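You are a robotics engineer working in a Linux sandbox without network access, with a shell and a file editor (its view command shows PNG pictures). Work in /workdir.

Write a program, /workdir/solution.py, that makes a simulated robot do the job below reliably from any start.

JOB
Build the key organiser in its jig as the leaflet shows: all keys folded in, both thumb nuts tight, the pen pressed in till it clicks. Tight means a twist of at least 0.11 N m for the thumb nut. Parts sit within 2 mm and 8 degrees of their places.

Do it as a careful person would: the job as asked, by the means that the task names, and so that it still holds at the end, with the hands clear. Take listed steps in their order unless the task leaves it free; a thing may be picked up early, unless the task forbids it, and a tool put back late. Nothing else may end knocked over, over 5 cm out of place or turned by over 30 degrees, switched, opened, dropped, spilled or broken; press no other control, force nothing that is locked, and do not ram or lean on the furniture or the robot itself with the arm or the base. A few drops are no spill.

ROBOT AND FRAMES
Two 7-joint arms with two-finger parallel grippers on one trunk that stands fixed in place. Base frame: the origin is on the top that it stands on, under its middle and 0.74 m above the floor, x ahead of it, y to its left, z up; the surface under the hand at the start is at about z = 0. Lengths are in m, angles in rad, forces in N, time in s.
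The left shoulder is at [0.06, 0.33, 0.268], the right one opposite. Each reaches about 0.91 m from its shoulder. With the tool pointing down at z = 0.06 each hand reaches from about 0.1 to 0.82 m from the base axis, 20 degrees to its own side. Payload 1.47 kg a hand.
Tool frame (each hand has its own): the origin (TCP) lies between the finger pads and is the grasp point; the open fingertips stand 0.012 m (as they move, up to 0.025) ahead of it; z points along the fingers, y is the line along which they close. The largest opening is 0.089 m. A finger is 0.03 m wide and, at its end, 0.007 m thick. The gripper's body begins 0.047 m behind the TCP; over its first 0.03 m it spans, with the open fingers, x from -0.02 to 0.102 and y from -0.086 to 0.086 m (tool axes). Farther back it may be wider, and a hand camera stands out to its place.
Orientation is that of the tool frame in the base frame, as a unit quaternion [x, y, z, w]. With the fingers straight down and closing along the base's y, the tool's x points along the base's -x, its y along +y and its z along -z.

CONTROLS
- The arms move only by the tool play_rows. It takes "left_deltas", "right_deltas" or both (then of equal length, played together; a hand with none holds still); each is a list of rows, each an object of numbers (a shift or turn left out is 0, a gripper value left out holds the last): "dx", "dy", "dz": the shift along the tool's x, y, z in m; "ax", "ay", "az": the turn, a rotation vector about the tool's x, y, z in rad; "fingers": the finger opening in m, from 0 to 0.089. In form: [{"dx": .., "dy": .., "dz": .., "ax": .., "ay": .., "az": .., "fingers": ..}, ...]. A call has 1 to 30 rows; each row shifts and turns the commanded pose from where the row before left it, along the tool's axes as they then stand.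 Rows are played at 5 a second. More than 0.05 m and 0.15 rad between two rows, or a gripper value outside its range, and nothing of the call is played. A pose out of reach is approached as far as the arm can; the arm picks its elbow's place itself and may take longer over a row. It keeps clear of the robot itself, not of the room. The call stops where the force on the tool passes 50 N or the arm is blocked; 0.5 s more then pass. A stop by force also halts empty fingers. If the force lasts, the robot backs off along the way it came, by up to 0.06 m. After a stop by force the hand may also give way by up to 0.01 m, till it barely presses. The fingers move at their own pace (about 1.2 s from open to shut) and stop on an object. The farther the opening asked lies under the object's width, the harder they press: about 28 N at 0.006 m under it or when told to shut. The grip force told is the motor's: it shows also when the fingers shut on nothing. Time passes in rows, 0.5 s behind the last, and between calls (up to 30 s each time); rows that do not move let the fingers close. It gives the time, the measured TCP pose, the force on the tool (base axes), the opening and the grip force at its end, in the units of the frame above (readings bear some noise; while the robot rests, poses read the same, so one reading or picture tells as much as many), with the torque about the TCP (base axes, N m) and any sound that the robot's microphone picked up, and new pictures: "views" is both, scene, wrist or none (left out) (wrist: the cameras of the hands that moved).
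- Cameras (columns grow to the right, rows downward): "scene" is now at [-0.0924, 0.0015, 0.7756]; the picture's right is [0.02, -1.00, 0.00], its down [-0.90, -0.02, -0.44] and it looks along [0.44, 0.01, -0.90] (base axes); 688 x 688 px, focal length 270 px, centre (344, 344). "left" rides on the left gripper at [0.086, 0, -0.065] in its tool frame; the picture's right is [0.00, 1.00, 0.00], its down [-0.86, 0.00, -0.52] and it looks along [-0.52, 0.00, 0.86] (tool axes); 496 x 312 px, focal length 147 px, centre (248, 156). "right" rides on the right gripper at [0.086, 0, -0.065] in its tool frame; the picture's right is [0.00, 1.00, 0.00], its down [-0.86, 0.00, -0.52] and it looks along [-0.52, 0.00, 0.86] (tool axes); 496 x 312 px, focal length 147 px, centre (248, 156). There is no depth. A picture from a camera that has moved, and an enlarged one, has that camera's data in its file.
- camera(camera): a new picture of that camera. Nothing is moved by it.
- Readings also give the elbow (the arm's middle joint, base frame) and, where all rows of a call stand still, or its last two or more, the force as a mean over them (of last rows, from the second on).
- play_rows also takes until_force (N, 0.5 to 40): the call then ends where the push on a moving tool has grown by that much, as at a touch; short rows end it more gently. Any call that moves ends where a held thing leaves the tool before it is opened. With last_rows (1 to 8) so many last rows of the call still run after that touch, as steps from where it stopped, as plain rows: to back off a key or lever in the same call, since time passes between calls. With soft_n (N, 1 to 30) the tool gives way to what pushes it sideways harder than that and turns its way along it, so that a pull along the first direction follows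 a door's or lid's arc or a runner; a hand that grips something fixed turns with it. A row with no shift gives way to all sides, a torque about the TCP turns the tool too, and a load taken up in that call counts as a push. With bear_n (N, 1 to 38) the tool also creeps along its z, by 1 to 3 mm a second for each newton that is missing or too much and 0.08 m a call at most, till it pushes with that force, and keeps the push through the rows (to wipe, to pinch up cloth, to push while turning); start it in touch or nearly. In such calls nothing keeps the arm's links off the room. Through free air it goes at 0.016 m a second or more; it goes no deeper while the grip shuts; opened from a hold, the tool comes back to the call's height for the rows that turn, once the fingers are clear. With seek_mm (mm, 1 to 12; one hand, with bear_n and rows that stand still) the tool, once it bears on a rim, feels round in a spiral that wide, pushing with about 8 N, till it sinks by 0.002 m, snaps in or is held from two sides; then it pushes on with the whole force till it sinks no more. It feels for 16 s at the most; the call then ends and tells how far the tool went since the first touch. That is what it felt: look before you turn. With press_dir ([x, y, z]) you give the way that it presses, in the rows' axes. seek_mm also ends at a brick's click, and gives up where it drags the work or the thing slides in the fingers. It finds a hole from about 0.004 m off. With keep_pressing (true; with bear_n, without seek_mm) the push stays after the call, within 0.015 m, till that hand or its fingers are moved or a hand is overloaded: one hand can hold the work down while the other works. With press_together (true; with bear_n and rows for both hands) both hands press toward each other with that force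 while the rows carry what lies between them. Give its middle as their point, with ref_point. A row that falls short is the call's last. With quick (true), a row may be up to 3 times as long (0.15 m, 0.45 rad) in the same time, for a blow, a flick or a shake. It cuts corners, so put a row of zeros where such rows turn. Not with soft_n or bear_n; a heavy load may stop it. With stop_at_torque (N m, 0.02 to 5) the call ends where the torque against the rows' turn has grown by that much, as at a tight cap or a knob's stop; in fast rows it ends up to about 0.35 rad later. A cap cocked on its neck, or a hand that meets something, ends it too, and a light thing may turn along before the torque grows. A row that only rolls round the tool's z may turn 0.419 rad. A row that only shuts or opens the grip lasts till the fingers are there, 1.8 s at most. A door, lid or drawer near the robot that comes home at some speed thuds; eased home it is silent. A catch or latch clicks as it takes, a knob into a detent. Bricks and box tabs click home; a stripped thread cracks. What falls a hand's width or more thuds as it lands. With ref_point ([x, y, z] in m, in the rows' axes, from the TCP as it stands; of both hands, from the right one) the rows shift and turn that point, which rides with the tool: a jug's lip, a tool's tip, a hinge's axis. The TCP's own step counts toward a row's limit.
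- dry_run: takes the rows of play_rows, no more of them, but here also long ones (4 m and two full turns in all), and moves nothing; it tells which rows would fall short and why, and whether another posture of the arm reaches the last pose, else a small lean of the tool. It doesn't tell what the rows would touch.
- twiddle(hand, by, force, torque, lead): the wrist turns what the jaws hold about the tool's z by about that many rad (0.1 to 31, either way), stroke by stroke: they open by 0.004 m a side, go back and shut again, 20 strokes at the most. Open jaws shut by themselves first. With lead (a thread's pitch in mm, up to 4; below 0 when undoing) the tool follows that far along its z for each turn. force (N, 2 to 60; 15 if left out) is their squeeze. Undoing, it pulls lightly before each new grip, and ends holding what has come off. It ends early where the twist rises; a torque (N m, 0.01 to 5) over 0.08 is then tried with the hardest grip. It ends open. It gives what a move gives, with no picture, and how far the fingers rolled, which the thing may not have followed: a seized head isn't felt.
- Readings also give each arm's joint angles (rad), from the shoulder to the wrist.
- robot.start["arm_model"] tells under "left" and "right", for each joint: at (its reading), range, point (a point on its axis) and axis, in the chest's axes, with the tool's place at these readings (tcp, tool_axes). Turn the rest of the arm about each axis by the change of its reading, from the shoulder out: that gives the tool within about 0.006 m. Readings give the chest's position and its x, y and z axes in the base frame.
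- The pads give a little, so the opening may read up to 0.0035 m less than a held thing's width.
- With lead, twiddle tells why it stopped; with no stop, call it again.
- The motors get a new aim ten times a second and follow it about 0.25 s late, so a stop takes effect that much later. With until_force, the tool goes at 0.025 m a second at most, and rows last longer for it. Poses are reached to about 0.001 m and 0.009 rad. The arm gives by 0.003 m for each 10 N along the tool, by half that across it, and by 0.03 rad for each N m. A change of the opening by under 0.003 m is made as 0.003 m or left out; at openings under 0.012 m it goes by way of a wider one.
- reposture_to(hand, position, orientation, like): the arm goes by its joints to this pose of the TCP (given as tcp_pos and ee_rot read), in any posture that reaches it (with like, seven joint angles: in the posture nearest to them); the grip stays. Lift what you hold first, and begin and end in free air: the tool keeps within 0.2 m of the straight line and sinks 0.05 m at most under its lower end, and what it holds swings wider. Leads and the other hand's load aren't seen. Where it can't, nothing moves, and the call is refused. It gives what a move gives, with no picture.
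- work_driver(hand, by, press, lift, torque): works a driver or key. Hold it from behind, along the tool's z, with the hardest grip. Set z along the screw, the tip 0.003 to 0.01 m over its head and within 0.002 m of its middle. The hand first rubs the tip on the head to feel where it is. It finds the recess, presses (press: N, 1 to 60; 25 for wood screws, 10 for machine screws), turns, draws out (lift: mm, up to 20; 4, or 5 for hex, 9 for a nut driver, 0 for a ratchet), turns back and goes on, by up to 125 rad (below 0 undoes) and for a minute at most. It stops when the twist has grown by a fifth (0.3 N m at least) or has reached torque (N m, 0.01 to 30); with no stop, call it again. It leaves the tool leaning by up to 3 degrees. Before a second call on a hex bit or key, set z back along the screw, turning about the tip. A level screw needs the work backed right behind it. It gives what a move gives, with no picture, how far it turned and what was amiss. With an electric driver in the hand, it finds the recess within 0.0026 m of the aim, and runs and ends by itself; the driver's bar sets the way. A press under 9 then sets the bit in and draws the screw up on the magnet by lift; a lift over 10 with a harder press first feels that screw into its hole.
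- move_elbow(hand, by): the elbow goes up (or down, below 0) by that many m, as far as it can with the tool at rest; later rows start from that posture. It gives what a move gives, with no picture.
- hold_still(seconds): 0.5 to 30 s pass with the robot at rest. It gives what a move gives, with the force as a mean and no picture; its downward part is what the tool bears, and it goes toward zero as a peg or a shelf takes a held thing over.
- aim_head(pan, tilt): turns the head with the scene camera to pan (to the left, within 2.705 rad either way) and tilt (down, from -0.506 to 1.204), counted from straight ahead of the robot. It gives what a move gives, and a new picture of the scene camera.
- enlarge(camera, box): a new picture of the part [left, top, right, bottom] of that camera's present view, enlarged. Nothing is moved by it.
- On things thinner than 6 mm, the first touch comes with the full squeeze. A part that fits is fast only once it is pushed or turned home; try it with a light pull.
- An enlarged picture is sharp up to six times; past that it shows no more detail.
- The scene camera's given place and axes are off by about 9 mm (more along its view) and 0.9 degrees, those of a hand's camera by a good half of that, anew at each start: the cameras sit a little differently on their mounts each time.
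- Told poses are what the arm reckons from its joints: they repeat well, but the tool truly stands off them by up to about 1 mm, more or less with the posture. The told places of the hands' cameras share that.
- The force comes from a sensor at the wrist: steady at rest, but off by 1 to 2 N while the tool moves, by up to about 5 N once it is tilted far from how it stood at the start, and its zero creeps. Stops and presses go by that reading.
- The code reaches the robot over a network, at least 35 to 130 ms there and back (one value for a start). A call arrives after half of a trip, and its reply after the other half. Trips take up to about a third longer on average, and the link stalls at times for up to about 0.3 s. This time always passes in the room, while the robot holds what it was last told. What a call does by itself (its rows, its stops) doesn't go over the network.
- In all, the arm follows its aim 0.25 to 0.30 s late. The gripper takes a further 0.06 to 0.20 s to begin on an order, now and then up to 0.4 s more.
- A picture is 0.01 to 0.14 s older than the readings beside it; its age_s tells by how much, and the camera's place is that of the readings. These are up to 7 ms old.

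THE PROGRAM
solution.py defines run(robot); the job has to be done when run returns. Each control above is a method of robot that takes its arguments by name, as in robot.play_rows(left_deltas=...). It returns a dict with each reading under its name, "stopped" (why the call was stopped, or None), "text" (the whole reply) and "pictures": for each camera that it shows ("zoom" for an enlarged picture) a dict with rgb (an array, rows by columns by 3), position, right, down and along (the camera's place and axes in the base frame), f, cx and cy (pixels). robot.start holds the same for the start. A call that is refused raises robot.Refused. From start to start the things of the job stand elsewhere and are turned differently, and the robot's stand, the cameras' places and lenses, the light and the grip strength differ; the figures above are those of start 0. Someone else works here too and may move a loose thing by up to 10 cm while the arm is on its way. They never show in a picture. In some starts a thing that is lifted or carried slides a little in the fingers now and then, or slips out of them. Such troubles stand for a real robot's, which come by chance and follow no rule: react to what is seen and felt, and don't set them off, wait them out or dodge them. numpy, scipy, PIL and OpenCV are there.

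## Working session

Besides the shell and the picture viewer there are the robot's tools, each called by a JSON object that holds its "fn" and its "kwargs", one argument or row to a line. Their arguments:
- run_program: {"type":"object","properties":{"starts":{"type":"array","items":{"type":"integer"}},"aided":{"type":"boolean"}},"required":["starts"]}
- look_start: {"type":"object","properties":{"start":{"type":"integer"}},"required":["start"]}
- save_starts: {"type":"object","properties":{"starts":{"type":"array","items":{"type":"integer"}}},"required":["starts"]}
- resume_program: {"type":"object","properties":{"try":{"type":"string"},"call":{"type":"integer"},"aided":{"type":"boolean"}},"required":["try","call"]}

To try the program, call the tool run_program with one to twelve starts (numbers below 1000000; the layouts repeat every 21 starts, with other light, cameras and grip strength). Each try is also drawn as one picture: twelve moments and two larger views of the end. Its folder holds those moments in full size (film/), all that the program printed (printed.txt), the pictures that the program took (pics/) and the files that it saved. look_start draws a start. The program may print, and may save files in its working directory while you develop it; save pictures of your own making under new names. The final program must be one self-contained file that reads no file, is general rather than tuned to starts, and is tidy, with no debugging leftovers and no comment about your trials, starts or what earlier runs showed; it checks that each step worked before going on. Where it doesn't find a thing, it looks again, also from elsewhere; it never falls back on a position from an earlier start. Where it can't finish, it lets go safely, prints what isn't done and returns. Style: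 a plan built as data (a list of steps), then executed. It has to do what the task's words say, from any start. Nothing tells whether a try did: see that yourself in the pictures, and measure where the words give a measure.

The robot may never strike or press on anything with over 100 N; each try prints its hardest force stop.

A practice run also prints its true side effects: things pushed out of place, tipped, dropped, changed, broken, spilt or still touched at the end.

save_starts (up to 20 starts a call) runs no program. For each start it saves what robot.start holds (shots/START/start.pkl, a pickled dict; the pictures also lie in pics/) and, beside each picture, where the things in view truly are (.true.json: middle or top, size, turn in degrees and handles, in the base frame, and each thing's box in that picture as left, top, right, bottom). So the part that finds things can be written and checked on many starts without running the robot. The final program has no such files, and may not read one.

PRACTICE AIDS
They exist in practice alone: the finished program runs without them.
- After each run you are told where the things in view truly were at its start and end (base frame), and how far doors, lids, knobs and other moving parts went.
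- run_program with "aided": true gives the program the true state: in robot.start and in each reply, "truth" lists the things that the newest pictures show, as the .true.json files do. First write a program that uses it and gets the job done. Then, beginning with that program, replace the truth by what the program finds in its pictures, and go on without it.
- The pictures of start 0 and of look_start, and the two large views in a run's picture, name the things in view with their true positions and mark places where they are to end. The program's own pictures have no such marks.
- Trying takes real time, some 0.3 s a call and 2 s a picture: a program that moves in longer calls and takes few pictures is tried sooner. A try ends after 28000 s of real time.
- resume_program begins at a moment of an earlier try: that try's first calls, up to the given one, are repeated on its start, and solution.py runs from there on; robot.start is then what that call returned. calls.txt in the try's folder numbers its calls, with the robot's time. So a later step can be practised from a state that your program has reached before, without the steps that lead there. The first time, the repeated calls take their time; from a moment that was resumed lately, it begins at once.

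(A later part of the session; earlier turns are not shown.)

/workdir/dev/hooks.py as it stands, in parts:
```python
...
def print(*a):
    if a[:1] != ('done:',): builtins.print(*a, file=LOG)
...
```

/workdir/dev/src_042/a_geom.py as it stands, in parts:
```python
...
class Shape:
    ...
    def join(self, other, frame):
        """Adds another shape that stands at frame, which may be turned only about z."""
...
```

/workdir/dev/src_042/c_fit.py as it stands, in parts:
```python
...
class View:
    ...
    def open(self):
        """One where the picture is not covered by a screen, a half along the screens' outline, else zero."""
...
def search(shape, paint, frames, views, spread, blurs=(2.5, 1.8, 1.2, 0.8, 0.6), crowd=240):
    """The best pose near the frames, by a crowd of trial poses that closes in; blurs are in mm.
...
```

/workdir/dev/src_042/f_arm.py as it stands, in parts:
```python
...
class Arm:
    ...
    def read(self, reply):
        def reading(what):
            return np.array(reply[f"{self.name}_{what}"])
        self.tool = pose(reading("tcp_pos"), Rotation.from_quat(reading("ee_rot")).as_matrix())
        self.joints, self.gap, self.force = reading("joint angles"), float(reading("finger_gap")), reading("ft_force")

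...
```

```bash
cd /workdir; for s in 4 11; do echo == $s; cat runs/046_start$s/log.txt | cut -c1-150 | grep -v " jig True\| lies True\| seated True\|twiddle\|says\|it sank"; done
```

```text
== 4
 #16 fixtures ['jig 1.05 [284, 108, 9] t0', 'parts b 1.07 [311, 331, 4] t0', 'parts b 1.57 [310, -210, 4] t0', 'leaflet 0.85 [541, 88, 132] t0']
 #32 stock ['liner 2.53 [330, 330, 17] t0', 'spacer  2.45 [280, 282, 18] t0', 'spacer  2.41 [235, 282, 18] t0', 'brass k 2.34 [280, 358, 19] t0', 'pos
 #32 stock ['pen sca 2.63 [381, -210, 20] t0', 'thumb n 2.52 [268, -294, 14] t0', 'steel k 2.49 [281, -182, 19] t0', 'thumb n 2.46 [198, -239, 11] t21
STEP 0
 #34 over left fit cost 0.8 w26 lean11  [-0.04  0.02 -0.03  2.41 -0.    0.92 -0.1 ]
 #43 confirm left post sc 2.70 [416, 357, 28] t11 -2 err [0.43 0.38 0.81] t11 y178.0
 #47 closed gap 26.0 bite 2.5 grip-plan [-0.37 -0.1  -0.45]
 #51 INJECT drop post scale
the post scale slipped out of the fingers
 #60 stock ['spacer  2.41 [235, 282, 18] t0', 'brass k 2.22 [235, 358, 19] t0', 'spacer  2.45 [280, 282, 18] t0', 'post sc 2.42 [367, 334, 32] t14', '
 #63 over right fit cost 0.8 w26 lean14  [1.05 0.99 0.02 0.95 0.22 1.09 0.91]
 #72 confirm right post sc 2.59 [368, 334, 34] t14 4 err [ 0.68 -0.07  1.75] t14 y-176.0
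 #76 closed gap 26.0 bite 2.5 grip-plan [ 0.03 -0.05  0.27]
 #89 held [-0.49  0.07  1.1   0.09 -0.48  0.02] 0.63 gap 26.0 err [1.06 0.16 0.42] t0 y162.0
 #91 lowered to 3.2 of 4.6 F [-1.  -0.5 -0.5] off [-0.15  0.1 ] t=139.0 err [-0.    0.61 -0.08] t0 y161.0
STEP 1
 #99 over right fit cost 0.8 w22 lean15  [ 1.29  0.81  0.03  1.32  0.06  0.76 -0.3 ]
 #105 confirm right brass k 2.69 [236, 358, 17] t0 -90 err [ 1.13 -0.37  0.37] t0 y-90.0
 #109 closed gap 22.1 bite 4.7 grip-plan [-0.05 -0.06 -0.5 ]
 #113 INJECT drop brass key
the brass key slipped out of the fingers
 #124 stock ['liner 2.47 [319, 328, 17] t18', 'spacer  2.45 [235, 282, 18] t0', 'spacer  2.43 [280, 282, 18] t0', 'brass k 1.99 [287, 356, 20] t0']
 #126 over left fit cost 1.1 w22 lean15 floor [-0.07 -0.44 -0.    2.84 -0.08  1.   -0.18]
 #133 confirm left brass k 2.74 [287, 356, 20] t0 -9 err [ 0.61  0.49 -0.1 ] t0 y-9.0
the fingers met something on their way to the brass key
 #146 stock ['liner 2.48 [319, 328, 17] t19', 'spacer  2.48 [235, 283, 19] t0', 'spacer  2.48 [280, 283, 19] t0', 'brass k 2.07 [287, 357, 20] t0']
 #148 over left fit cost 1.0 w22 lean15 floor [-1.1  -0.84  1.09  2.8   0.66  1.21  2.33]
 #154 confirm left brass k 2.59 [287, 356, 20] t0 -9 err [ 0.55  0.13 -0.48] t0 y-9.0
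 #158 closed gap 22.4 bite 3.1 grip-plan [ 0.63 -0.04  2.78]
  #159 play_rows stopped: stopped in row 2 (left hand): the held thing left the tool; the commanded pose is now the measured one
the brass key slipped out of the fingers
 #168 stock ['liner 2.49 [319, 328, 17] t18', 'spacer  2.47 [235, 282, 18] t0', 'spacer  2.43 [280, 282, 18] t0', 'brass k 2.09 [287, 352, 20] t0', 'b
 #172 over right fit cost 1.5 w22 lean15 floor [ 1.38  0.97 -0.02  0.99 -0.26  1.14  1.47]
 #179 confirm right brass k 2.85 [287, 352, 20] t0 1 err [ 1.19  0.12 -0.06] t0 y0.0
the fingers did not close on the brass key as they should
 #196 stock ['spacer  2.47 [280, 282, 18] t0', 'spacer  2.47 [235, 282, 18] t0', 'liner 2.46 [318, 328, 17] t18', 'brass k 2.43 [279, 341, 19] t21', '
 #200 over right fit cost 1.2 w22 lean10 floor [ 1.21  0.89  0.01  1.11  0.18  1.11 -2.36]
 #206 confirm right brass k 2.73 [280, 342, 19] t18 17 err [ 1.06  0.57 -0.39] t21 y17.0
 #210 closed gap 22.1 bite 4.2 grip-plan [-0.34 -0.07  1.57]
 #214 INJECT drop brass key
the brass key slipped out of the fingers
 #224 stock ['spacer  2.49 [291, 303, 14] t15', 'liner 2.45 [319, 327, 19] t19', 'spacer  2.44 [236, 282, 20] t0', 'brass k 2.36 [286, 356, 20] t0', '
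 #226 over left fit cost 0.6 w22 lean0 floor [-0.19 -0.68  0.01  3.05  0.    0.78 -1.57]
 #233 confirm left brass k 2.54 [285, 356, 17] t0 -80 err [ 0.24  0.43 -0.33] t0 y-80.0
 #235 over left fit cost 1.8 w55 lean0 floor [-0.12 -0.71 -0.    3.06  0.    0.79  0.06]
 #242 confirm left brass k 2.81 [285, 356, 17] t0 -80 err [0.36 0.12 0.47] t0 y-80.0
 #246 closed gap 54.0 bite 5.1 grip-plan [ 0.18 -0.01 -2.16]
 #255 held [ 0.12  0.32  0.1   0.13 -0.18  0.36] 0.74 gap 54.0 err [-0.13  0.37  0.47] t0 y-19.0
 #257 lowered to 6.7 of 25.2 F [-0.4  0.1  0.8] off [-0.41  0.45] t=402.9 err [-0.21 -0.08  0.14] t0 y-19.0
STEP 2
 #267 over right lay cost 15.0 w25 lean40 floor [ 0.96  1.08  0.05  0.85  0.61  1.48 -2.03]
 #274 confirm right brass k 3.11 [281, 310, 11] t173 18 err [1.99 0.72 2.03] t180 y18.0
 #278 over left pass cost 6.6 w22 lean37 floor [-0.14 -0.08 -0.01  2.55  0.21  1.3   0.  ]
 #285 confirm left brass k 2.78 [280, 310, 10] t180 18 err [1.27 0.83 0.84] t180 y18.0
 #290 over right lay cost 19.3 w22 lean0 floor [ 1.28  0.89  0.    1.11 -0.    1.14  2.33]
 #297 confirm right brass k 2.67 [281, 310, 9] t180 18 err [1.67 1.22 0.2 ] t180 y18.0
the brass key cannot be taken: there is no room for the fingers
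 #307 stock ['spacer  2.37 [236, 282, 18] t0', 'spacer  2.30 [290, 303, 11] t0', 'liner 2.27 [319, 328, 17] t18', 'brass k 2.16 [280, 310, 10] t180']
 #311 over right lay cost 15.8 w25 lean40 floor [ 0.97  1.06  0.06  0.88  0.61  1.46 -2.03]
 #318 confirm right brass k 3.15 [281, 310, 9] t180 18 err [1.75 0.95 0.19] t180 y18.0
the brass key cannot be taken: there is no room for the fingers
 #330 stock ['spacer  2.49 [290, 303, 14] t13', 'spacer  2.44 [236, 282, 19] t0', 'liner 2.43 [319, 328, 19] t20', 'brass k 2.28 [281, 310, 11] t180']
 #332 over right lay cost 16.8 w25 lean40 floor [ 0.97  1.07  0.06  0.86  0.61  1.47 -2.03]
 #339 confirm right brass k 3.15 [281, 310, 10] t180 18 err [1.82 0.81 0.82] t180 y18.0
 #343 closed gap 24.1 bite 1.5 grip-plan [-0.44 -0.06  2.97]
  #344 play_rows stopped: stopped in row 3 (right hand): the held thing left the tool; the commanded pose is now the measured one
the brass key slipped out of the fingers
 #356 stock ['liner 2.51 [319, 328, 19] t20', 'spacer  2.44 [236, 282, 20] t0', 'spacer  2.44 [290, 300, 15] t16', 'brass k 1.99 [279, 301, 11] t180']
 #359 over left pass cost 6.8 w22 lean36 floor [-0.07 -0.08  0.03  2.55  0.16  1.28  0.17]
 #366 confirm left brass k 2.78 [279, 301, 10] t180 17 err [0.57 0.94 0.64] t180 y17.0
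 #370 closed gap 22.1 bite 2.0 grip-plan [0.38 0.01 0.81]
 #384 closed gap 8.1 bite 3.6 grip-plan [-0.09  0.15 -0.07]
 #387 handed over
 #395 held [-0.32  0.05  0.   -0.64 -0.38 -0.16] 0.69 gap 8.1 err [ 0.72  0.62 -0.1 ] t0 y161.0
 #397 lowered to 3.4 of 25.2 F [-0.5  0.3  1. ] off [0.59 0.36] t=646.7 err [1.55 0.66 0.14] t1 y161.0
STEP 3
STEP 4
 #410 over right fit cost 0.9 w26 lean20 floor [ 1.31  0.85  0.    1.19 -0.39  1.02 -0.37]
 #419 confirm right liner 3.03 [319, 327, 17] t18 107 err [ 1.48  0.21 -0.27] t16 y-73.0
 #421 over right fit cost 1.0 w26 lean18 floor [ 1.25  0.72  0.02  1.42 -0.39  0.93 -0.39]
 #429 confirm right liner 2.91 [319, 327, 17] t20 107 err [1.42 0.5  0.15] t16 y-73.0
 #433 closed gap 26.0 bite 3.9 grip-plan [-0.64 -0.12  0.88]
 #437 INJECT drop liner
the liner slipped out of the fingers
 #448 stock ['liner 2.50 [313, 295, 16] t14', 'spacer  2.44 [290, 301, 10] t0', 'spacer  2.36 [235, 282, 18] t0']
 #452 over right fit cost 0.8 w26 lean14 floor [ 1.27  0.9   0.01  1.09 -0.28  1.11  0.22]
 #461 confirm right liner 2.88 [314, 295, 17] t15 68 err [0.9  0.18 0.64] t12 y-112.0
 #465 closed gap 26.0 bite 4.5 grip-plan [-0.53  0.03  0.73]
  #468 reposture_to stopped: stopped (right hand): the held thing left the tool; the commanded pose is now the measured one
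the liner slipped out of the fingers
 #478 stock ['liner 2.48 [315, 300, 15] t28', 'spacer  2.46 [290, 301, 10] t0', 'spacer  2.46 [236, 282, 18] t0']
 #482 over right lay cost 7.5 w42 lean0  [ 1.13  0.73  0.01  1.39 -0.01  1.03 -1.48]
 #495 confirm right liner 2.76 [316, 299, 15] t30 93 err [0.67 0.18 0.44] t25 y-87.0
  #499 play_rows stopped: stopped in row 1 (right hand): the held thing left the tool; the commanded pose is now the measured one
the fingers did not close on the liner as they should
 #512 stock ['liner 2.46 [264, 308, 14] t8', 'spacer  2.43 [235, 283, 19] t0', 'spacer  1.68 [330, 357, 17] t78']
 #516 over right fit cost 1.7 w26 lean20 floor [ 1.31  0.71 -0.01  1.45 -0.41  0.9   1.83]
 #525 confirm right liner 3.13 [264, 308, 14] t7 164 err [1.5  0.08 1.4 ] t6 y-16.0
 #529 closed gap 26.0 bite 3.3 grip-plan [-0.98  0.01  0.7 ]
 #536 held [-0.36  1.04  0.27 -3.26 -1.13 -1.43] 0.62 gap 26.0 err [0.19 0.38 0.53] t1 y162.0
 #538 lowered to 0.5 of 23.0 F [-0.1  0.3  1. ] off [-0.55  0.19] t=837.9 err [0.01 0.45 0.37] t2 y161.0
STEP 5
 #546 over right fit cost 0.1 w22 lean0  [ 0.64 -0.44 -0.01  2.9  -0.01  0.68 -0.93]
 #552 confirm right steel k 2.77 [281, -183, 17] t0 -90 err [ 0.88 -0.59  0.2 ] t0 y-90.0
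 #556 closed gap 22.1 bite 5.1 grip-plan [0.73 0.03 0.02]
 #563 held [-0.24  0.09 -0.05 -0.07 -0.34  0.01] 0.61 gap 22.1 err [ 1.77  0.1  -0.15] t1 y-19.0
 #565 lowered to 4.5 of 21.0 F [0.2 0.5 0.9] off [ 0.02 -0.03] t=867.2 err [ 2.03  0.29 -0.2 ] t1 y-19.0
STEP 6
 #573 over right fit cost 0.1 w22 lean0  [ 0.74 -0.61  0.01  3.01  0.01  0.74 -0.83]
 #580 confirm right steel k 2.90 [236, -182, 18] t0 -90 err [ 0.88 -0.12  0.78] t0 y-90.0
 #584 closed gap 22.1 bite 5.1 grip-plan [ 0.33 -0.06 -0.3 ]
 #591 held [ 0.24  0.18  0.15 -0.89  0.05  0.34] 0.61 gap 22.1 err [0.31 0.72 0.91] t1 y161.0
 #593 lowered to 5.1 of 21.0 F [-0.3  0.1  1.1] off [ 0.3  -1.06] t=900.5 err [-0.11  0.39  0.89] t0 y161.0
STEP 7
 #601 over right fit cost 0.1 w18 lean0  [ 1.28  0.71  0.02  1.43 -0.01  1.01  1.3 ]
 #607 confirm right spacer  2.66 [236, 281, 20] t0 0 err [1.52 0.32 1.51] t0 y-89.0
 #611 closed gap 17.9 bite 5.0 grip-plan [ 0.11 -0.05  0.33]
 #622 held [ 0.41  0.2   0.14 -0.98  0.88 -0.12] 0.57 gap 17.9 err [1.62 0.51 2.37] t0 y-78.0
 #624 lowered to 3.5 of 18.8 F [0.  0.1 1.5] off [0.49 0.77] t=932.4 err [2.17 0.64 2.07] t1 y-78.0
STEP 8
 #642 stock ['spacer  2.46 [286, 303, 10] t0']
 #645 over right fit cost 1.0 w18 lean0 floor [ 1.22  0.87  0.02  1.15 -0.02  1.12 -0.33]
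 #652 confirm right spacer  2.71 [287, 303, 10] t3 68 err [0.87 0.06 0.28] t180 y-79.0
 #656 closed gap 17.9 bite 2.3 grip-plan [-0.72  0.05  1.33]
 #665 held [ 0.49 -0.06 -0.26 -2.15  2.13 -2.27] 0.57 gap 17.9 err [0.65 0.61 0.73] t176 y-75.0
 #667 lowered to 1.3 of 18.8 F [0.2 0.3 1.1] off [ 0.44 -1.23] t=984.5 err [1.32 0.6  1.43] t179 y-75.0
STEP 9
STEP 10
 #681 over right fit cost -0.0 w26 lean0  [ 0.35 -0.18  0.01  2.68  0.01  0.65 -1.22]
 #690 confirm right pen sca 3.33 [381, -210, 20] t0 90 err [ 1.05 -0.29 -0.27] t0 y-90.0
 #694 closed gap 26.0 bite 6.5 grip-plan [ 0.04  0.03 -0.64]
 #698 INJECT drop pen scale
the pen scale slipped out of the fingers
 #709 stock ['thumb n 2.46 [198, -239, 11] t21', 'pen sca 2.62 [433, -212, 13] t11', 'thumb n 2.19 [268, -294, 14] t0']
 #712 over right fit cost 0.0 w26 lean11  [0.17 0.11 0.13 2.29 0.02 0.93 0.93]
 #721 confirm right pen sca 3.47 [433, -212, 13] t10 142 err [ 0.59  0.22 -0.28] t10 y-38.0
 #725 closed gap 26.0 bite 6.5 grip-plan [ 0.58 -0.09  0.13]
 #740 held [-0.26  0.25  0.55 -1.12 -0.25 -0.35] 0.61 gap 26.0 err [0.15 0.69 0.01] t0 y-19.0
 #742 lowered to -0.9 of 15.8 F [-0.1 -0.5  2.9] off [-0.17 -0.09] t=1083.7 err [ 0.85  0.04 -0.99] t0 y-19.0
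STEP 11
 #752 over left lay cost 4.2 w20 lean1 floor [ 1.33  0.53  0.01  1.72 -0.03  0.89  1.29]
 #758 confirm left thumb n 3.04 [197, -240, 8] t21 178 err [-0.05  0.49  0.22] t21 y-16.0
 #762 closed gap 19.6 bite 3.6 grip-plan [-0.4  -0.02  0.98]
 #771 laid thumb n 3.04 [280, -1, 6] t0
 #773 over left fit cost 0.0 w20 lean0  [ 1.05 -0.01 -0.06  2.49 -0.    0.66  1.51]
 #779 confirm left thumb n 2.74 [279, -1, 6] t0 0 err [-0.04  0.73 -0.16] t0 y15.0
 #783 closed gap 19.3 bite 5.5 grip-plan [-0.03  0.05 -0.09]
 #787 INJECT drop thumb nut
the thumb nut slipped out of the fingers
 #796 stock ['thumb n 2.19 [268, -294, 14] t0', 'thumb n 1.88 [279, 4, 10] t90']
 #799 over right lay cost 5.9 w20 lean30 floor [ 0.7  -0.11  0.04  2.63  0.92  0.65  1.13]
 #806 confirm right thumb n 2.82 [279, 5, 10] t90 113 err [ 0.17  2.21 -0.18] t90 y23.0
 #810 closed gap 19.3 bite 4.3 grip-plan [ 0.31 -0.    0.98]
 #820 laid thumb n 2.82 [340, -40, 6] t0
 #823 over right fit cost 0.0 w20 lean0  [ 0.73  0.01  0.08  2.46 -0.    0.67  2.38]
 #829 confirm right thumb n 2.96 [333, -34, 6] t0 0 err [ 0.82  0.69 -0.02] t0 y44.0
 #833 closed gap 19.3 bite 5.5 grip-plan [-0.18 -0.03 -0.53]
 #845 held [ 0.51  0.12 -0.28 -0.2   0.31  1.5 ] 0.56 gap 19.3 err [1.07 0.18 0.16] t0 y85.0
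 #847 lowered to 4.8 of 7.8 F [-0.1  0.2  0.8] off [-0.17 -0.2 ] t=1217.3 err [0.91 0.11 0.76] t0 y85.0
 #848 bore 4 {} [238.8 124.7  69.7] [-1.  -3.3  5.5] err [0.88 0.34 0.76] t0 y85.0
STEP 12
 #862 over left fit cost 0.0 w20 lean0  [ 1.23  0.79  0.03  1.29 -0.02  1.06  0.21]
 #869 confirm left thumb n 2.17 [268, -294, 15] t0 0 err [ 0.66 -0.23  0.78] t0 y-37.0
 #873 closed gap 19.9 bite 5.5 grip-plan [-0.02 -0.04 -0.44]
 #882 held [ 0.46  0.01  0.05  0.78 -0.34  0.39] 0.64 gap 19.9 err [-0.3  -0.8   0.53] t1 y-56.0
 #884 lowered to 5.6 of 7.8 F [-0.3  0.3  1. ] off [-0.27  0.76] t=1431.8 err [-0.41 -0.03  0.84] t0 y-56.0
 #885 bore 4 {} [327.7  93.6  70.1] [-1.5  0.6  5.7] err [-0.44 -0.    0.74] t0 y-56.0
STEP 13
 #903 stock ['pen 2.21 [426, -218, 4] t90']
 #906 over left lay cost 9.7 w65 lean0 floor [ 0.94  0.82  0.04  1.24 -0.03  1.09 -2.15]
 #913 confirm left pen 2.96 [425, -218, 3] t90 85 err [0.08 1.92 0.22] t90 y85.0
  #917 play_rows stopped: stopped in row 3 (left hand): the held thing left the tool; the commanded pose is now the measured one
the fingers did not close on the pen as they should
 #929 stock ['pen 2.47 [422, -219, 3] t90']
 #931 over right lay cost 10.4 w65 lean0 floor [ 0.21 -0.04  0.08  2.52  0.01  0.66  0.29]
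 #938 confirm right pen 3.05 [422, -219, 3] t90 91 err [0.91 1.01 0.22] t90 y90.0
 #942 closed gap 16.0 bite 2.8 grip-plan [-0.46  0.04  0.59]
 #952 laid pen 3.05 [260, -20, 5] t52
 #955 over left pass cost 4.6 w62 lean28 floor [ 1.2  -0.07  0.06  2.59 -0.85  0.64 -1.18]
 #961 confirm left pen 2.86 [263, -20, 4] t95 89 err [0.26 1.69 0.65] t90 y90.0
 #965 closed gap 62.4 bite 1.8 grip-plan [ 0.99 -0.1   0.85]
 #979 closed gap 5.9 bite 3.5 grip-plan [ 0.52 -0.09  0.12]
 #982 handed over
 #989 held [-0.44  0.01 -0.05  0.08 -1.11 -0.18] 0.59 gap 5.9 err [-0.64  1.42 -0.31] t2 y161.0
 #991 lowered to 1.0 of 4.5 F [-0.2  0.7  0.9] off [-0.37 -0.71] t=1787.3 err [-0.52  0.86 -0.2 ] t1 y161.0
 #992 bore 24 {'seek_mm': 3} [281.4 106.5  65.6] [4.9 7.  8. ] err [-0.72  0.81 -0.9 ] t2 y161.0
 #1003 bore 24 {} [285.7 109.7  71.3] [-3.1 -5.9 20.2] None
 #1004 bore 30 {} [285.5 109.6  70.4] [ -5.6 -11.7  29.9] None
rss 613 calls 1007 cpu 434 time 1819.6
== 11
 #16 fixtures ['jig 1.05 [288, 90, 9] t0', 'parts b 1.13 [259, 280, 4] t0', 'parts b 1.19 [250, -261, 4] t0', 'leaflet 0.90 [495, 80, 132] t0']
 #32 stock ['liner 2.51 [280, 280, 17] t0', 'post sc 2.45 [193, 281, 33] t16', 'spacer  2.40 [230, 232, 19] t0', 'spacer  2.33 [185, 232, 19] t0', 'br
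 #32 stock ['pen sca 2.55 [320, -265, 20] t0', 'steel k 2.38 [222, -231, 18] t0', 'steel k 2.37 [177, -228, 19] t0', 'thumb n 2.19 [257, -354, 10] t25
STEP 0
 #35 over right fit cost 0.8 w26 lean16  [1.29 0.5  0.01 1.8  0.3  0.65 0.14]
 #44 confirm right post sc 2.57 [193, 282, 33] t16 52 err [ 0.03 -0.46  0.84] t16 y-128.0
 #48 closed gap 25.9 bite 2.5 grip-plan [-0.57  0.07  0.14]
 #53 INJECT drop post scale
the post scale slipped out of the fingers
 #64 stock ['liner 2.43 [280, 280, 17] t0', 'spacer  2.39 [184, 232, 19] t0', 'post sc 2.26 [217, 251, 29] t30', 'brass k 2.25 [185, 307, 19] t0', 'br
 #69 over right fit cost 2.1 w5 lean4  [ 1.31  0.77 -0.    1.31 -0.07  1.09  1.96]
 #78 confirm right post sc 2.41 [217, 251, 29] t30 55 err [0.19 0.22 0.6 ] t30 y-125.0
 #82 closed gap 4.3 bite 10.7 grip-plan [-0.34 -0.02 -0.33]
 #91 held [-2.84 -0.12  0.74  0.85  1.52  4.4 ] 0.50 gap 4.3 err [-2.23  1.9   1.17] t0 y49.0
 #93 lowered to 6.5 of 4.6 F [0.  0.1 0.2] off [0.82 0.03] t=149.5 err [-3.14  1.55  1.38] t2 y53.0
the post scale caught on the pocket's rim
 #104 held [-1.5  -0.04  1.01  3.3  -0.12  3.19] 0.57 gap 4.3 err [-1.41  1.61  1.61] t3 y53.0
 #106 lowered to 6.3 of 4.6 F [-0.1  0.   0.3] off [-0.03  0.18] t=158.8 err [-1.82  1.79  1.68] t2 y57.0
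 #107 bore 6 {'seek_mm': 2} [255.9  54.2  50.3] [ 1.1 -3.6  5. ] err [-2.31  1.75  1.83] t0 y56.0
STEP 1
 #116 over right lay cost 11.8 w52 lean40 floor [ 1.03  1.    0.06  0.98  0.55  1.55 -2.19]
 #123 confirm right brass k 2.89 [210, 273, 10] t172 68 err [-0.17  0.53  1.34] t180 y67.0
 #139 over left pass cost 7.1 w8 lean37 floor [-0.5  -0.63 -0.05  3.02  0.45  1.25 -2.8 ]
 #146 confirm left brass k 2.65 [210, 273, 10] t180 67 err [-0.48  0.82  0.52] t180 y67.0
 #150 closed gap 21.9 bite 2.5 grip-plan [0.16 0.01 2.12]
  #153 reposture_to refused: it found no way there; nothing moved
  #154 reposture_to refused: it found no way there; nothing moved
  #155 reposture_to refused: it found no way there; nothing moved
  #156 reposture_to refused: it found no way there; nothing moved
  #157 reposture_to refused: it found no way there; nothing moved
  #158 reposture_to refused: it found no way there; nothing moved
  #159 reposture_to refused: it found no way there; nothing moved
 #171 closed gap 8.1 bite 3.6 grip-plan [0.28 0.03 0.41]
 #174 handed over
  #177 reposture_to refused: it found no way there; nothing moved
reposture_to was refused: it found no way there; nothing moved
  #178 reposture_to refused: it found no way there; nothing moved
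reposture_to was refused: it found no way there; nothing moved
the brass key slipped out of the fingers
 #194 stock ['brass k 2.25 [185, 307, 19] t0', 'brass k 1.58 [203, -82, 5] t16']
  #197 reposture_to refused: it found no way there; nothing moved
 #200 over left fit cost 3.3 w8 lean36 floor [ 0.99 -0.53  0.03  2.95 -0.32  1.28 -0.38]
 #207 confirm left brass k 2.55 [185, 308, 17] t0 -90 err [ 0.21  0.5  -0.21] t0 y-90.0
 #215 over right fit cost 2.6 w55 lean15  [1.27 0.82 0.02 1.22 0.26 1.19 1.18]
 #222 confirm right brass k 2.72 [185, 308, 17] t0 -90 err [-0.32 -0.29  0.11] t0 y-90.0
the fingers did not close on the brass key as they should
 #241 stock ['spacer  2.49 [189, 236, 31] t7', 'liner 2.36 [280, 280, 19] t0', 'spacer  2.35 [226, 238, 25] t46', 'brass k 2.14 [185, 307, 19] t0', 'b
 #251 over left fit cost 3.3 w8 lean36 floor [ 0.97 -0.54  0.04  2.96 -0.32  1.28 -0.4 ]
 #257 confirm left brass k 2.27 [185, 308, 17] t0 -90 err [ 0.33  0.24 -0.23] t0 y-90.0
 #264 over right fit cost 3.7 w55 lean36  [ 1.11  1.07  0.06  0.84  0.51  1.53 -2.09]
 #270 confirm right brass k 2.55 [185, 307, 19] t0 -90 err [ 0.14 -0.98  1.61] t0 y-90.0
 #274 closed gap 54.0 bite 3.9 grip-plan [ 0.13 -0.03  0.25]
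 #284 held [ 0.43 -0.74  0.09 -0.53  7.38 -0.67] 0.68 gap 54.0 err [-0.22 -0.68  0.86] t0 y-123.0
 #286 lowered to 5.8 of 25.2 F [-0.1 -0.4  1. ] off [-1.21 -0.05] t=444.5 err [-0.51 -0.89  0.92] t7 y-124.0
STEP 2
 #301 stock ['liner 2.49 [280, 280, 18] t0', 'spacer  2.39 [224, 236, 17] t44', 'spacer  2.39 [185, 232, 20] t0', 'brass k 1.58 [203, -82, 5] t16']
 #303 over right fit cost 2.8 w8 lean19 floor [ 0.83 -0.17  0.02  2.6   0.27  0.97 -0.42]
 #310 confirm right brass k 2.66 [202, -82, 1] t0 60 err [-0.3   0.07  0.49] t0 y60.0
 #312 over right fit cost 2.1 w22 lean15 floor [ 1.02 -0.24  0.03  2.67  0.01  0.96 -0.01]
 #320 confirm right brass k 2.56 [201, -82, 1] t0 60 err [-0.51 -0.18  0.09] t0 y60.0
 #324 closed gap 21.9 bite 1.4 grip-plan [-1.27 -0.08  1.5 ]
 #335 held [ 0.23 -0.2   0.09  0.04 -0.12 -0.22] 0.70 gap 21.9 err [ 0.03  0.6  -0.52] t0 y57.0
 #337 lowered to 24.3 of 25.2 F [0.1 0.  0. ] off [-0.06  0.42] t=506.0 err [-0.56  0.32  0.01] t0 y57.0
the brass key missed the post
 #348 held [ 0.33  0.02  0.24  0.09  0.18 -0.02] 0.69 gap 21.9 err [ 0.12 -0.01  0.62] t0 y57.0
 #350 lowered to -0.4 of 25.2 F [-0.3 -0.4  0.2] off [ 0.67 -0.27] t=515.8 err [-0.48  0.57  0.41] t0 y57.0
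STEP 3
STEP 4
 #374 over right fit cost 0.1 w26 lean0  [ 1.21  0.75  0.03  1.35 -0.02  1.03 -0.34]
 #383 confirm right liner 2.85 [280, 280, 17] t0 90 err [-0.   -0.26  0.34] t0 y-90.0
 #387 closed gap 25.9 bite 5.0 grip-plan [-0.29 -0.01  0.45]
 #391 INJECT drop liner
the liner slipped out of the fingers
 #402 stock ['liner 2.54 [262, 285, 15] t25', 'spacer  2.42 [185, 232, 20] t0', 'spacer  1.85 [225, 233, 14] t33']
 #406 over right lay cost 7.2 w65 lean0  [ 1.22  0.88  0.05  1.13 -0.04  1.14 -2.39]
 #419 confirm right liner 2.79 [262, 285, 14] t26 90 err [-0.12 -0.43  0.23] t22 y-90.0
the fingers did not close on the liner as they should
 #435 stock ['liner 2.37 [265, 245, 9] t0', 'spacer  2.34 [239, 233, 15] t40', 'spacer  2.27 [206, 215, 19] t0']
 #438 over right fit cost 2.8 w26 lean15 floor [ 1.24  0.74  0.03  1.34 -0.17  1.29 -0.52]
 #447 confirm right liner 2.84 [265, 245, 10] t4 106 err [-0.31 -1.23  0.58] t0 y-74.0
 #450 over right fit cost 4.2 w26 lean36 floor [ 1.21  0.41  0.01  2.03  1.18  0.34 -1.72]
 #458 confirm right liner 2.84 [265, 245, 11] t10 106 err [ 0.05 -0.61  2.16] t0 y-74.0
 #463 over left lay cost 7.7 w34 lean22 floor [ 0.23 -0.57 -0.03  2.98  0.51  0.82 -2.  ]
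 #472 confirm left liner 2.95 [265, 246, 10] t3 106 err [ 0.05 -0.19  0.9 ] t0 y-74.0
 #475 over left fit cost 3.1 w26 lean27 floor [ 0.58 -0.33  0.01  2.76 -0.28  1.12 -0.55]
 #484 confirm left liner 2.35 [265, 247, 9] t0 106 err [0.47 0.54 0.01] t0 y-74.0
 #488 closed gap 25.9 bite 1.7 grip-plan [-0.56  0.03  2.2 ]
  #490 play_rows stopped: stopped in row 2 (left hand): the held thing left the tool; the commanded pose is now the measured one
the liner slipped out of the fingers
 #499 stock ['liner 2.46 [258, 259, 9] t0', 'spacer  2.37 [239, 233, 15] t40', 'spacer  2.36 [205, 215, 20] t0']
 #503 over left fit cost 2.7 w26 lean26 floor [ 0.59 -0.38  0.02  2.81 -0.29  1.1  -0.46]
 #512 confirm left liner 2.22 [258, 260, 9] t0 108 err [ 0.08  1.27 -0.3 ] t0 y-72.0
 #516 closed gap 25.9 bite 1.4 grip-plan [-0.17  0.01  1.97]
  #519 reposture_to stopped: stopped (left hand): the held thing left the tool; the commanded pose is now the measured one
the liner slipped out of the fingers
 #528 stock ['liner 2.38 [302, 98, 24] t12']
 #530 over right fit cost 1.7 w26 lean15 floor [ 0.96  0.35  0.01  1.94  0.02  1.11 -0.77]
 #539 confirm right liner 2.71 [301, 98, 23] t8 98 err [-0.76 -0.38 -0.01] t8 y-83.0
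 #541 over right fit cost 1.6 w26 lean13 floor [ 1.02  0.41  0.04  1.86 -0.03  1.1  -0.65]
 #549 confirm right liner 2.44 [302, 98, 24] t6 97 err [-0.44 -0.12  1.21] t8 y-83.0
 #553 closed gap 26.5 bite 4.2 grip-plan [-0.41 -0.03  0.35]
 #564 held [-0.68 -0.38  1.6   2.98 -0.79 -2.78] 0.61 gap 25.9 err [-0.05  0.07 -0.31] t3 y-122.0
 #566 lowered to -0.7 of 23.0 F [0.  0.3 0.2] off [0.35 0.39] t=799.5 err [-0.47 -0.6  -0.13] t0 y-123.0
STEP 5
 #577 over left fit cost 0.1 w22 lean0  [ 1.29  0.48 -0.01  1.8   0.01  0.86 -0.35]
 #584 confirm left steel k 2.97 [223, -229, 18] t0 -94 err [1.48 0.57 0.73] t0 y-94.0
 #588 closed gap 21.9 bite 5.1 grip-plan [-0.29  0.01 -0.14]
 #592 INJECT drop steel key
the steel key slipped out of the fingers
 #603 stock ['pen sca 2.42 [320, -264, 23] t0', 'steel k 2.35 [179, -227, 21] t0', 'steel k 2.23 [224, -195, 19] t15', 'thumb n 1.97 [258, -352, 11] t
 #607 over left fit cost 1.6 w8 lean15  [ 1.26  0.3  -0.02  2.14  0.25  0.48 -0.44]
 #614 confirm left steel k 2.86 [224, -194, 15] t14 -84 err [ 1.19 -0.31  1.31] t13 y-84.0
the fingers did not close on the steel key as they should
 #632 stock ['pen sca 2.52 [320, -264, 23] t0', 'steel k 2.48 [179, -227, 21] t0', 'steel k 2.46 [224, -195, 19] t14', 'thumb n 2.11 [258, -352, 11] t
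 #635 over right fit cost 1.6 w8 lean14  [ 0.82 -0.53 -0.01  2.9  -0.17  0.97 -0.74]
 #642 confirm right steel k 2.38 [223, -195, 15] t13 -84 err [-0.21 -1.36  0.92] t13 y-84.0
 #646 closed gap 8.1 bite 4.3 grip-plan [-0.1  -0.05  1.64]
 #656 held [ 0.39 -0.28  0.34  0.73  0.35 -0.43] 0.58 gap 8.1 err [-0.6  -1.14 -0.64] t1 y-123.0
 #658 lowered to 19.8 of 21.0 F [-0.6 -0.6  0.2] off [-0.16  0.39] t=967.1 err [-1.12 -0.72 -0.46] t1 y-123.0
 #659 bore 6 {'seek_mm': 3} [301.8 110.4  52.2] [-0.1 -0.3  1. ] err [-0.71 -1.53 -0.24] t2 y-123.0
STEP 6
 #670 over left fit cost 0.1 w22 lean0  [ 1.32  0.43  0.03  1.87 -0.02  0.83 -0.27]
 #677 confirm left steel k 2.78 [180, -227, 18] t0 -94 err [1.54 0.27 0.87] t0 y-94.0
 #681 closed gap 21.9 bite 5.1 grip-plan [ 0.54 -0.02 -0.36]
 #689 held [ 0.15  0.1   0.05  0.23 -0.06  1.06] 0.66 gap 21.9 err [0.43 0.46 0.71] t0 y56.0
 #691 lowered to 4.7 of 21.0 F [-0.2  0.1  1.2] off [-0.25 -0.43] t=1012.2 err [0.94 0.94 0.75] t0 y57.0
STEP 7
 #703 over right fit cost 0.1 w18 lean0  [ 1.29  0.47  0.02  1.82 -0.02  0.85  0.8 ]
 #710 confirm right spacer  2.51 [205, 215, 18] t4 14 err [-0.23 -0.03  0.13] t0 y-71.0
 #714 closed gap 18.1 bite 5.0 grip-plan [-0.11  0.04  0.68]
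 #721 held [ 0.26 -0.16  0.3  -1.79  4.13 -3.5 ] 0.54 gap 18.1 err [-0.36 -0.09  0.15] t4 y-58.0
 #723 lowered to 3.3 of 18.8 F [-0.9 -0.1  0.6] off [-0.71  0.95] t=1049.5 err [-0.06 -0.19  0.71] t1 y-58.0
STEP 8
 #733 over right fit cost 2.9 w18 lean14  [ 1.37  0.59  0.    1.6  -0.27  1.02  1.95]
 #740 confirm right spacer  2.66 [239, 233, 15] t40 155 err [ 0.31  0.07 -0.14] t42 y-79.0
 #744 closed gap 17.5 bite 1.9 grip-plan [-0.4  -0.07 -0.01]
 #753 held [-0.36 -0.55 -0.69 -1.28  3.43  7.65] 0.30 gap 17.5 err [ 0.25  1.11 -1.1 ] t22 y-64.0
 #755 lowered to 7.1 of 18.8 F [-0.1  0.2  0.9] off [0.76 0.1 ] t=1086.2 err [-0.31  1.22 -1.03] t17 y-64.0
STEP 9
STEP 10
 #773 over left fit cost -0.0 w26 lean0  [ 1.14  0.76  0.03  1.34 -0.03  1.05 -0.46]
 #782 confirm left pen sca 3.25 [322, -264, 20] t0 86 err [1.2  1.06 0.04] t0 y-94.0
 #786 closed gap 25.9 bite 6.5 grip-plan [0.21 0.1  0.94]
 #790 INJECT drop pen scale
the pen scale slipped out of the fingers
 #801 stock ['pen sca 2.37 [318, -211, 15] t12', 'thumb n 1.84 [259, -352, 11] t24', 'thumb n 1.66 [200, -175, 17] t5', 'pen 1.39 [285, -169, 18] t82'
 #806 over left fit cost 0.1 w26 lean12 floor [ 1.01  0.53  0.04  1.72  0.24  0.86 -0.95]
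 #815 confirm left pen sca 3.08 [320, -209, 16] t8 75 err [1.69 0.74 0.03] t8 y-105.0
 #819 closed gap 25.9 bite 6.5 grip-plan [ 0.88 -0.01 -0.52]
 #832 held [-0.13  0.09 -0.12  0.37 -0.15  0.04] 0.63 gap 25.9 err [ 0.91  0.76 -0.16] t2 y-123.0
 #834 lowered to -0.8 of 15.8 F [-0.7  0.   2.5] off [-0.38 -0.88] t=1193.8 err [ 0.28  1.16 -0.86] t2 y-123.0
STEP 11
 #849 stock ['thumb n 2.12 [258, -353, 11] t24', 'thumb n 1.90 [199, -175, 18] t1', 'pen 1.86 [282, -167, 14] t134']
 #852 over left fit cost 0.0 w20 lean1  [ 1.25  0.33  0.05  2.04 -0.02  0.75 -1.3 ]
 #859 confirm left thumb n 2.82 [199, -173, 14] t0 0 err [1.02 0.61 0.3 ] t0 y48.0
 #863 closed gap 19.7 bite 5.5 grip-plan [ 0.14  0.09 -0.15]
 #875 held [ 0.5  -0.09 -0.73  1.57  0.34 -0.33] 0.50 gap 19.7 err [0.23 0.02 0.93] t1 y105.0
 #877 lowered to 5.3 of 7.8 F [0.  0.  0.5] off [-0.19  0.34] t=1256.0 err [0.66 0.42 0.23] t1 y105.0
 #878 bore 4 {} [316.4 129.8  70. ] [-1.2  1.1  4.9] err [-0.14  0.32  1.13] t1 y105.0
STEP 12
 #892 over right fit cost 0.3 w20 lean24  [-0.56 -0.61 -0.02  2.98  0.4   1.03  0.77]
 #899 confirm right thumb n 2.83 [256, -354, 8] t19 -94 err [ 0.45 -0.44 -0.02] t21 y102.0
 #903 closed gap 19.2 bite 5.5 grip-plan [-0.44  0.02  0.62]
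 #915 held [-0.35 -0.26  0.01  0.76 -1.77 -2.87] 0.53 gap 19.2 err [ 0.82 -0.59 -0.37] t2 y-168.0
 #917 lowered to 5.1 of 7.8 F [-0.1  0.5  0.6] off [ 0.31 -0.34] t=1467.6 err [0.8  0.64 0.41] t0 y-168.0
 #918 bore 4 {} [264.1  50.7  70.8] [-1.  -1.6  5.3] err [0.76 0.74 0.41] t0 y-168.0
STEP 13
 #934 over right pass cost 2.6 w62 lean15 floor [ 0.8  -0.35  0.03  2.78 -0.28  0.85  0.99]
 #941 confirm right pen 2.79 [282, -166, 8] t130 92 err [-0.04  1.4  -0.03] t124 y92.0
 #944 over right lay cost 10.9 w13 lean40 floor [ 0.12 -0.54 -0.02  3.04  0.99  0.85 -2.23]
 #951 confirm right pen 2.69 [282, -166, 3] t90 91 err [ 0.18  1.07 -5.13] t124 y92.0
 #955 closed gap 6.5 bite 2.5 grip-plan [-0.39  0.07  0.75]
 #959 INJECT drop pen
the pen slipped out of the fingers
 #970 stock ['pen 1.95 [302, 44, 10] t156']
the pen cannot be taken: there is no room for the fingers
 #979 stock []
 #988 stock []
 #998 stock []
 #1007 stock ['pen 2.22 [213, -109, 4] t90']
 #1010 over right pass cost 3.2 w62 lean0 floor [ 0.96 -0.46  0.02  2.91  0.01  0.69 -0.84]
 #1017 confirm right pen 2.83 [212, -109, 3] t90 14 err [ 0.69  0.02 -0.1 ] t90 y14.0
 #1021 closed gap 62.4 bite 1.4 grip-plan [-0.69 -0.    0.75]
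 #1035 closed gap 5.9 bite 3.5 grip-plan [-0.58  0.07 -0.09]
 #1038 handed over
 #1044 held [-0.13 -0.05  0.26  0.03 -1.55  1.01] 0.55 gap 5.9 err [0.89 2.21 0.09] t2 y58.0
 #1046 lowered to 0.5 of 4.5 F [-0.1 -0.2  0.2] off [ 0.08 -0.62] t=1919.5 err [ 0.8   2.12 -0.21] t1 y58.0
 #1047 bore 24 {'seek_mm': 3} [289.2  90.   63.9] [-0.6  0.4  1. ] err [ 1.61  1.16 -1.71] t0 y57.0
rss 714 calls 1051 cpu 522 time 1932.5
```

```bash
cd /workdir; cat dev/p_floor.py | head -60; for r in runs/0{3,4}*_start*; do [ -f $r/log.txt ] || grep -c "slipped" $r/printed.txt; done | tr '\n' ' '
```

```text
def run(robot):
    arms = []
    robot.start.update(START)
    arms += [Arm(robot, n, arms) for n in ('left', 'right')]
    a = arms[0]
    def p(tag): print(tag, (a.tool[:3, 3] * 1000).round(1), a.force, round(a.gap * 1000, 1))
    flat = pose(a.tool[:3, 3] * (1, 1, 0), a.tool[:3, :3])
    flat = righted(flat @ FINGERS_DOWN) @ FINGERS_DOWN
    for lean in (-40, -25, -52):
        def at(h): 
            t = flat @ spun(Y, lean * DEG) @ slid(np.sign(lean) * 14 * MM, 0, -(fingertip(0.03) - 1.5 * MM))
            return shifted(t, Z * h * MM)
        a.move(shifted(a.aim, 30 * MM * Z))
        a.move(at(40), gap=0.036)
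        a.reach(at(10))
        a.feel(at(-6), 3); p(f'lean {lean} touch'); print((a.tool[:3, 3] - at(0)[:3, 3]) / MM, (inverse(a.tool)[:3, :3] @ Z).round(2))
        a.play([{}] * 3, bear_n=5, press_dir=(-a.tool[2, :3]).tolist(), keep_pressing=True); p(' bear')
        for g in (0.0295, 0.0245, 0.02):
            a.play([{'fingers': g}], bear_n=5, press_dir=(-a.tool[2, :3]).tolist(), keep_pressing=True); p(f' {g}')
        a.aim = a.tool
        if a.gap > 0.023:
            a.move(shifted(a.aim, 12 * MM * Z), stride=4 * MM); p('lift')
            a.move(shifted(a.aim, 20 * MM * Z)); p('lift')
            robot.enlarge(camera='left', box=[120, 70, 376, 231])
            a.feel(shifted(a.aim, -35 * MM * Z), 3); p('back')
            a.grip(0.036)
0 0 1 0 0 0 0 3 0 0 0 0 0 0 0 0 0 0 0 0 0 0 0 1 0 1 0 0 0 0 0 0 0 1 0 0 
```

```bash
cd /workdir; cat > /tmp/s3.py <<'E'
import glob,re
for f in sorted(glob.glob('/workdir/runs/0[234]?_start*/log.txt')):
    L=open(f).read().split('\n'); run=f.split('/')[-2]
    over=None; kind=None
    for i,l in enumerate(L):
        if ' over ' in l: over=l
        if ' confirm ' in l: kind=l.split()[3]+l.split()[4][:2]
        m=re.search(r'closed gap ([\d.]+) bite ([\d.]+)',l)
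        if m and float(m[2])<2.45 and over and ('liner' in kind or 'brass' in kind or 'steel' in kind):
            nxt=next((x for x in L[i+1:] if any(w in x for w in('slipped','lowered','handed','laid','INJECT','did not'))),'')
            print(run,kind,' '.join(over.split()[3:9]).split('[')[0],'bite',m[2],'->',nxt.strip()[:40])
E
python3 /tmp/s3.py
```

```text
028_start11 steelk fit cost 1.3 w22 lean0 floor bite 2.0 -> #254 lowered to 0.2 of 21.0 F [-0.3  0.2
029_start23 brassk fit cost 4.5 w55 lean7 floor bite 1.3 -> #184 laid brass k 2.62 [340, -39, 1] t0
029_start23 brassk fit cost 2.6 w22 lean15 floor bite 1.4 -> #214 lowered to 24.2 of 25.2 F [ 0.8  0.
029_start25 steelk fit cost 4.8 w8 lean35 floor bite 1.3 -> #284 lowered to 0.5 of 21.0 F [0.  0.  0
041_start2 brassk fit cost 2.6 w22 lean15 floor bite 1.4 -> #155 lowered to 0.4 of 25.2 F [ 0.1 -0.6
046_start1 brassk fit cost 1.1 w22 lean0 floor bite 2.0 -> #197 lowered to 0.4 of 25.2 F [-0.4  0.5
046_start1 liner3. fit cost 2.7 w26 lean15 floor bite 1.3 -> the liner slipped out of the fingers
046_start11 brassk fit cost 2.1 w22 lean15 floor bite 1.4 -> #337 lowered to 24.3 of 25.2 F [0.1 0.  
046_start11 liner2. fit cost 3.1 w26 lean27 floor bite 1.7 -> the liner slipped out of the fingers
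046_start11 liner2. fit cost 2.7 w26 lean26 floor bite 1.4 -> the liner slipped out of the fingers
046_start20 liner2. fit cost 3.0 w26 lean26 floor bite 1.5 -> #239 lowered to -0.6 of 23.0 F [0.5 0.4 
046_start4 brassk lay cost 16.8 w25 lean40 floor bite 1.5 -> the brass key slipped out of the fingers
046_start4 brassk pass cost 6.8 w22 lean36 floor bite 2.0 -> #387 handed over
```

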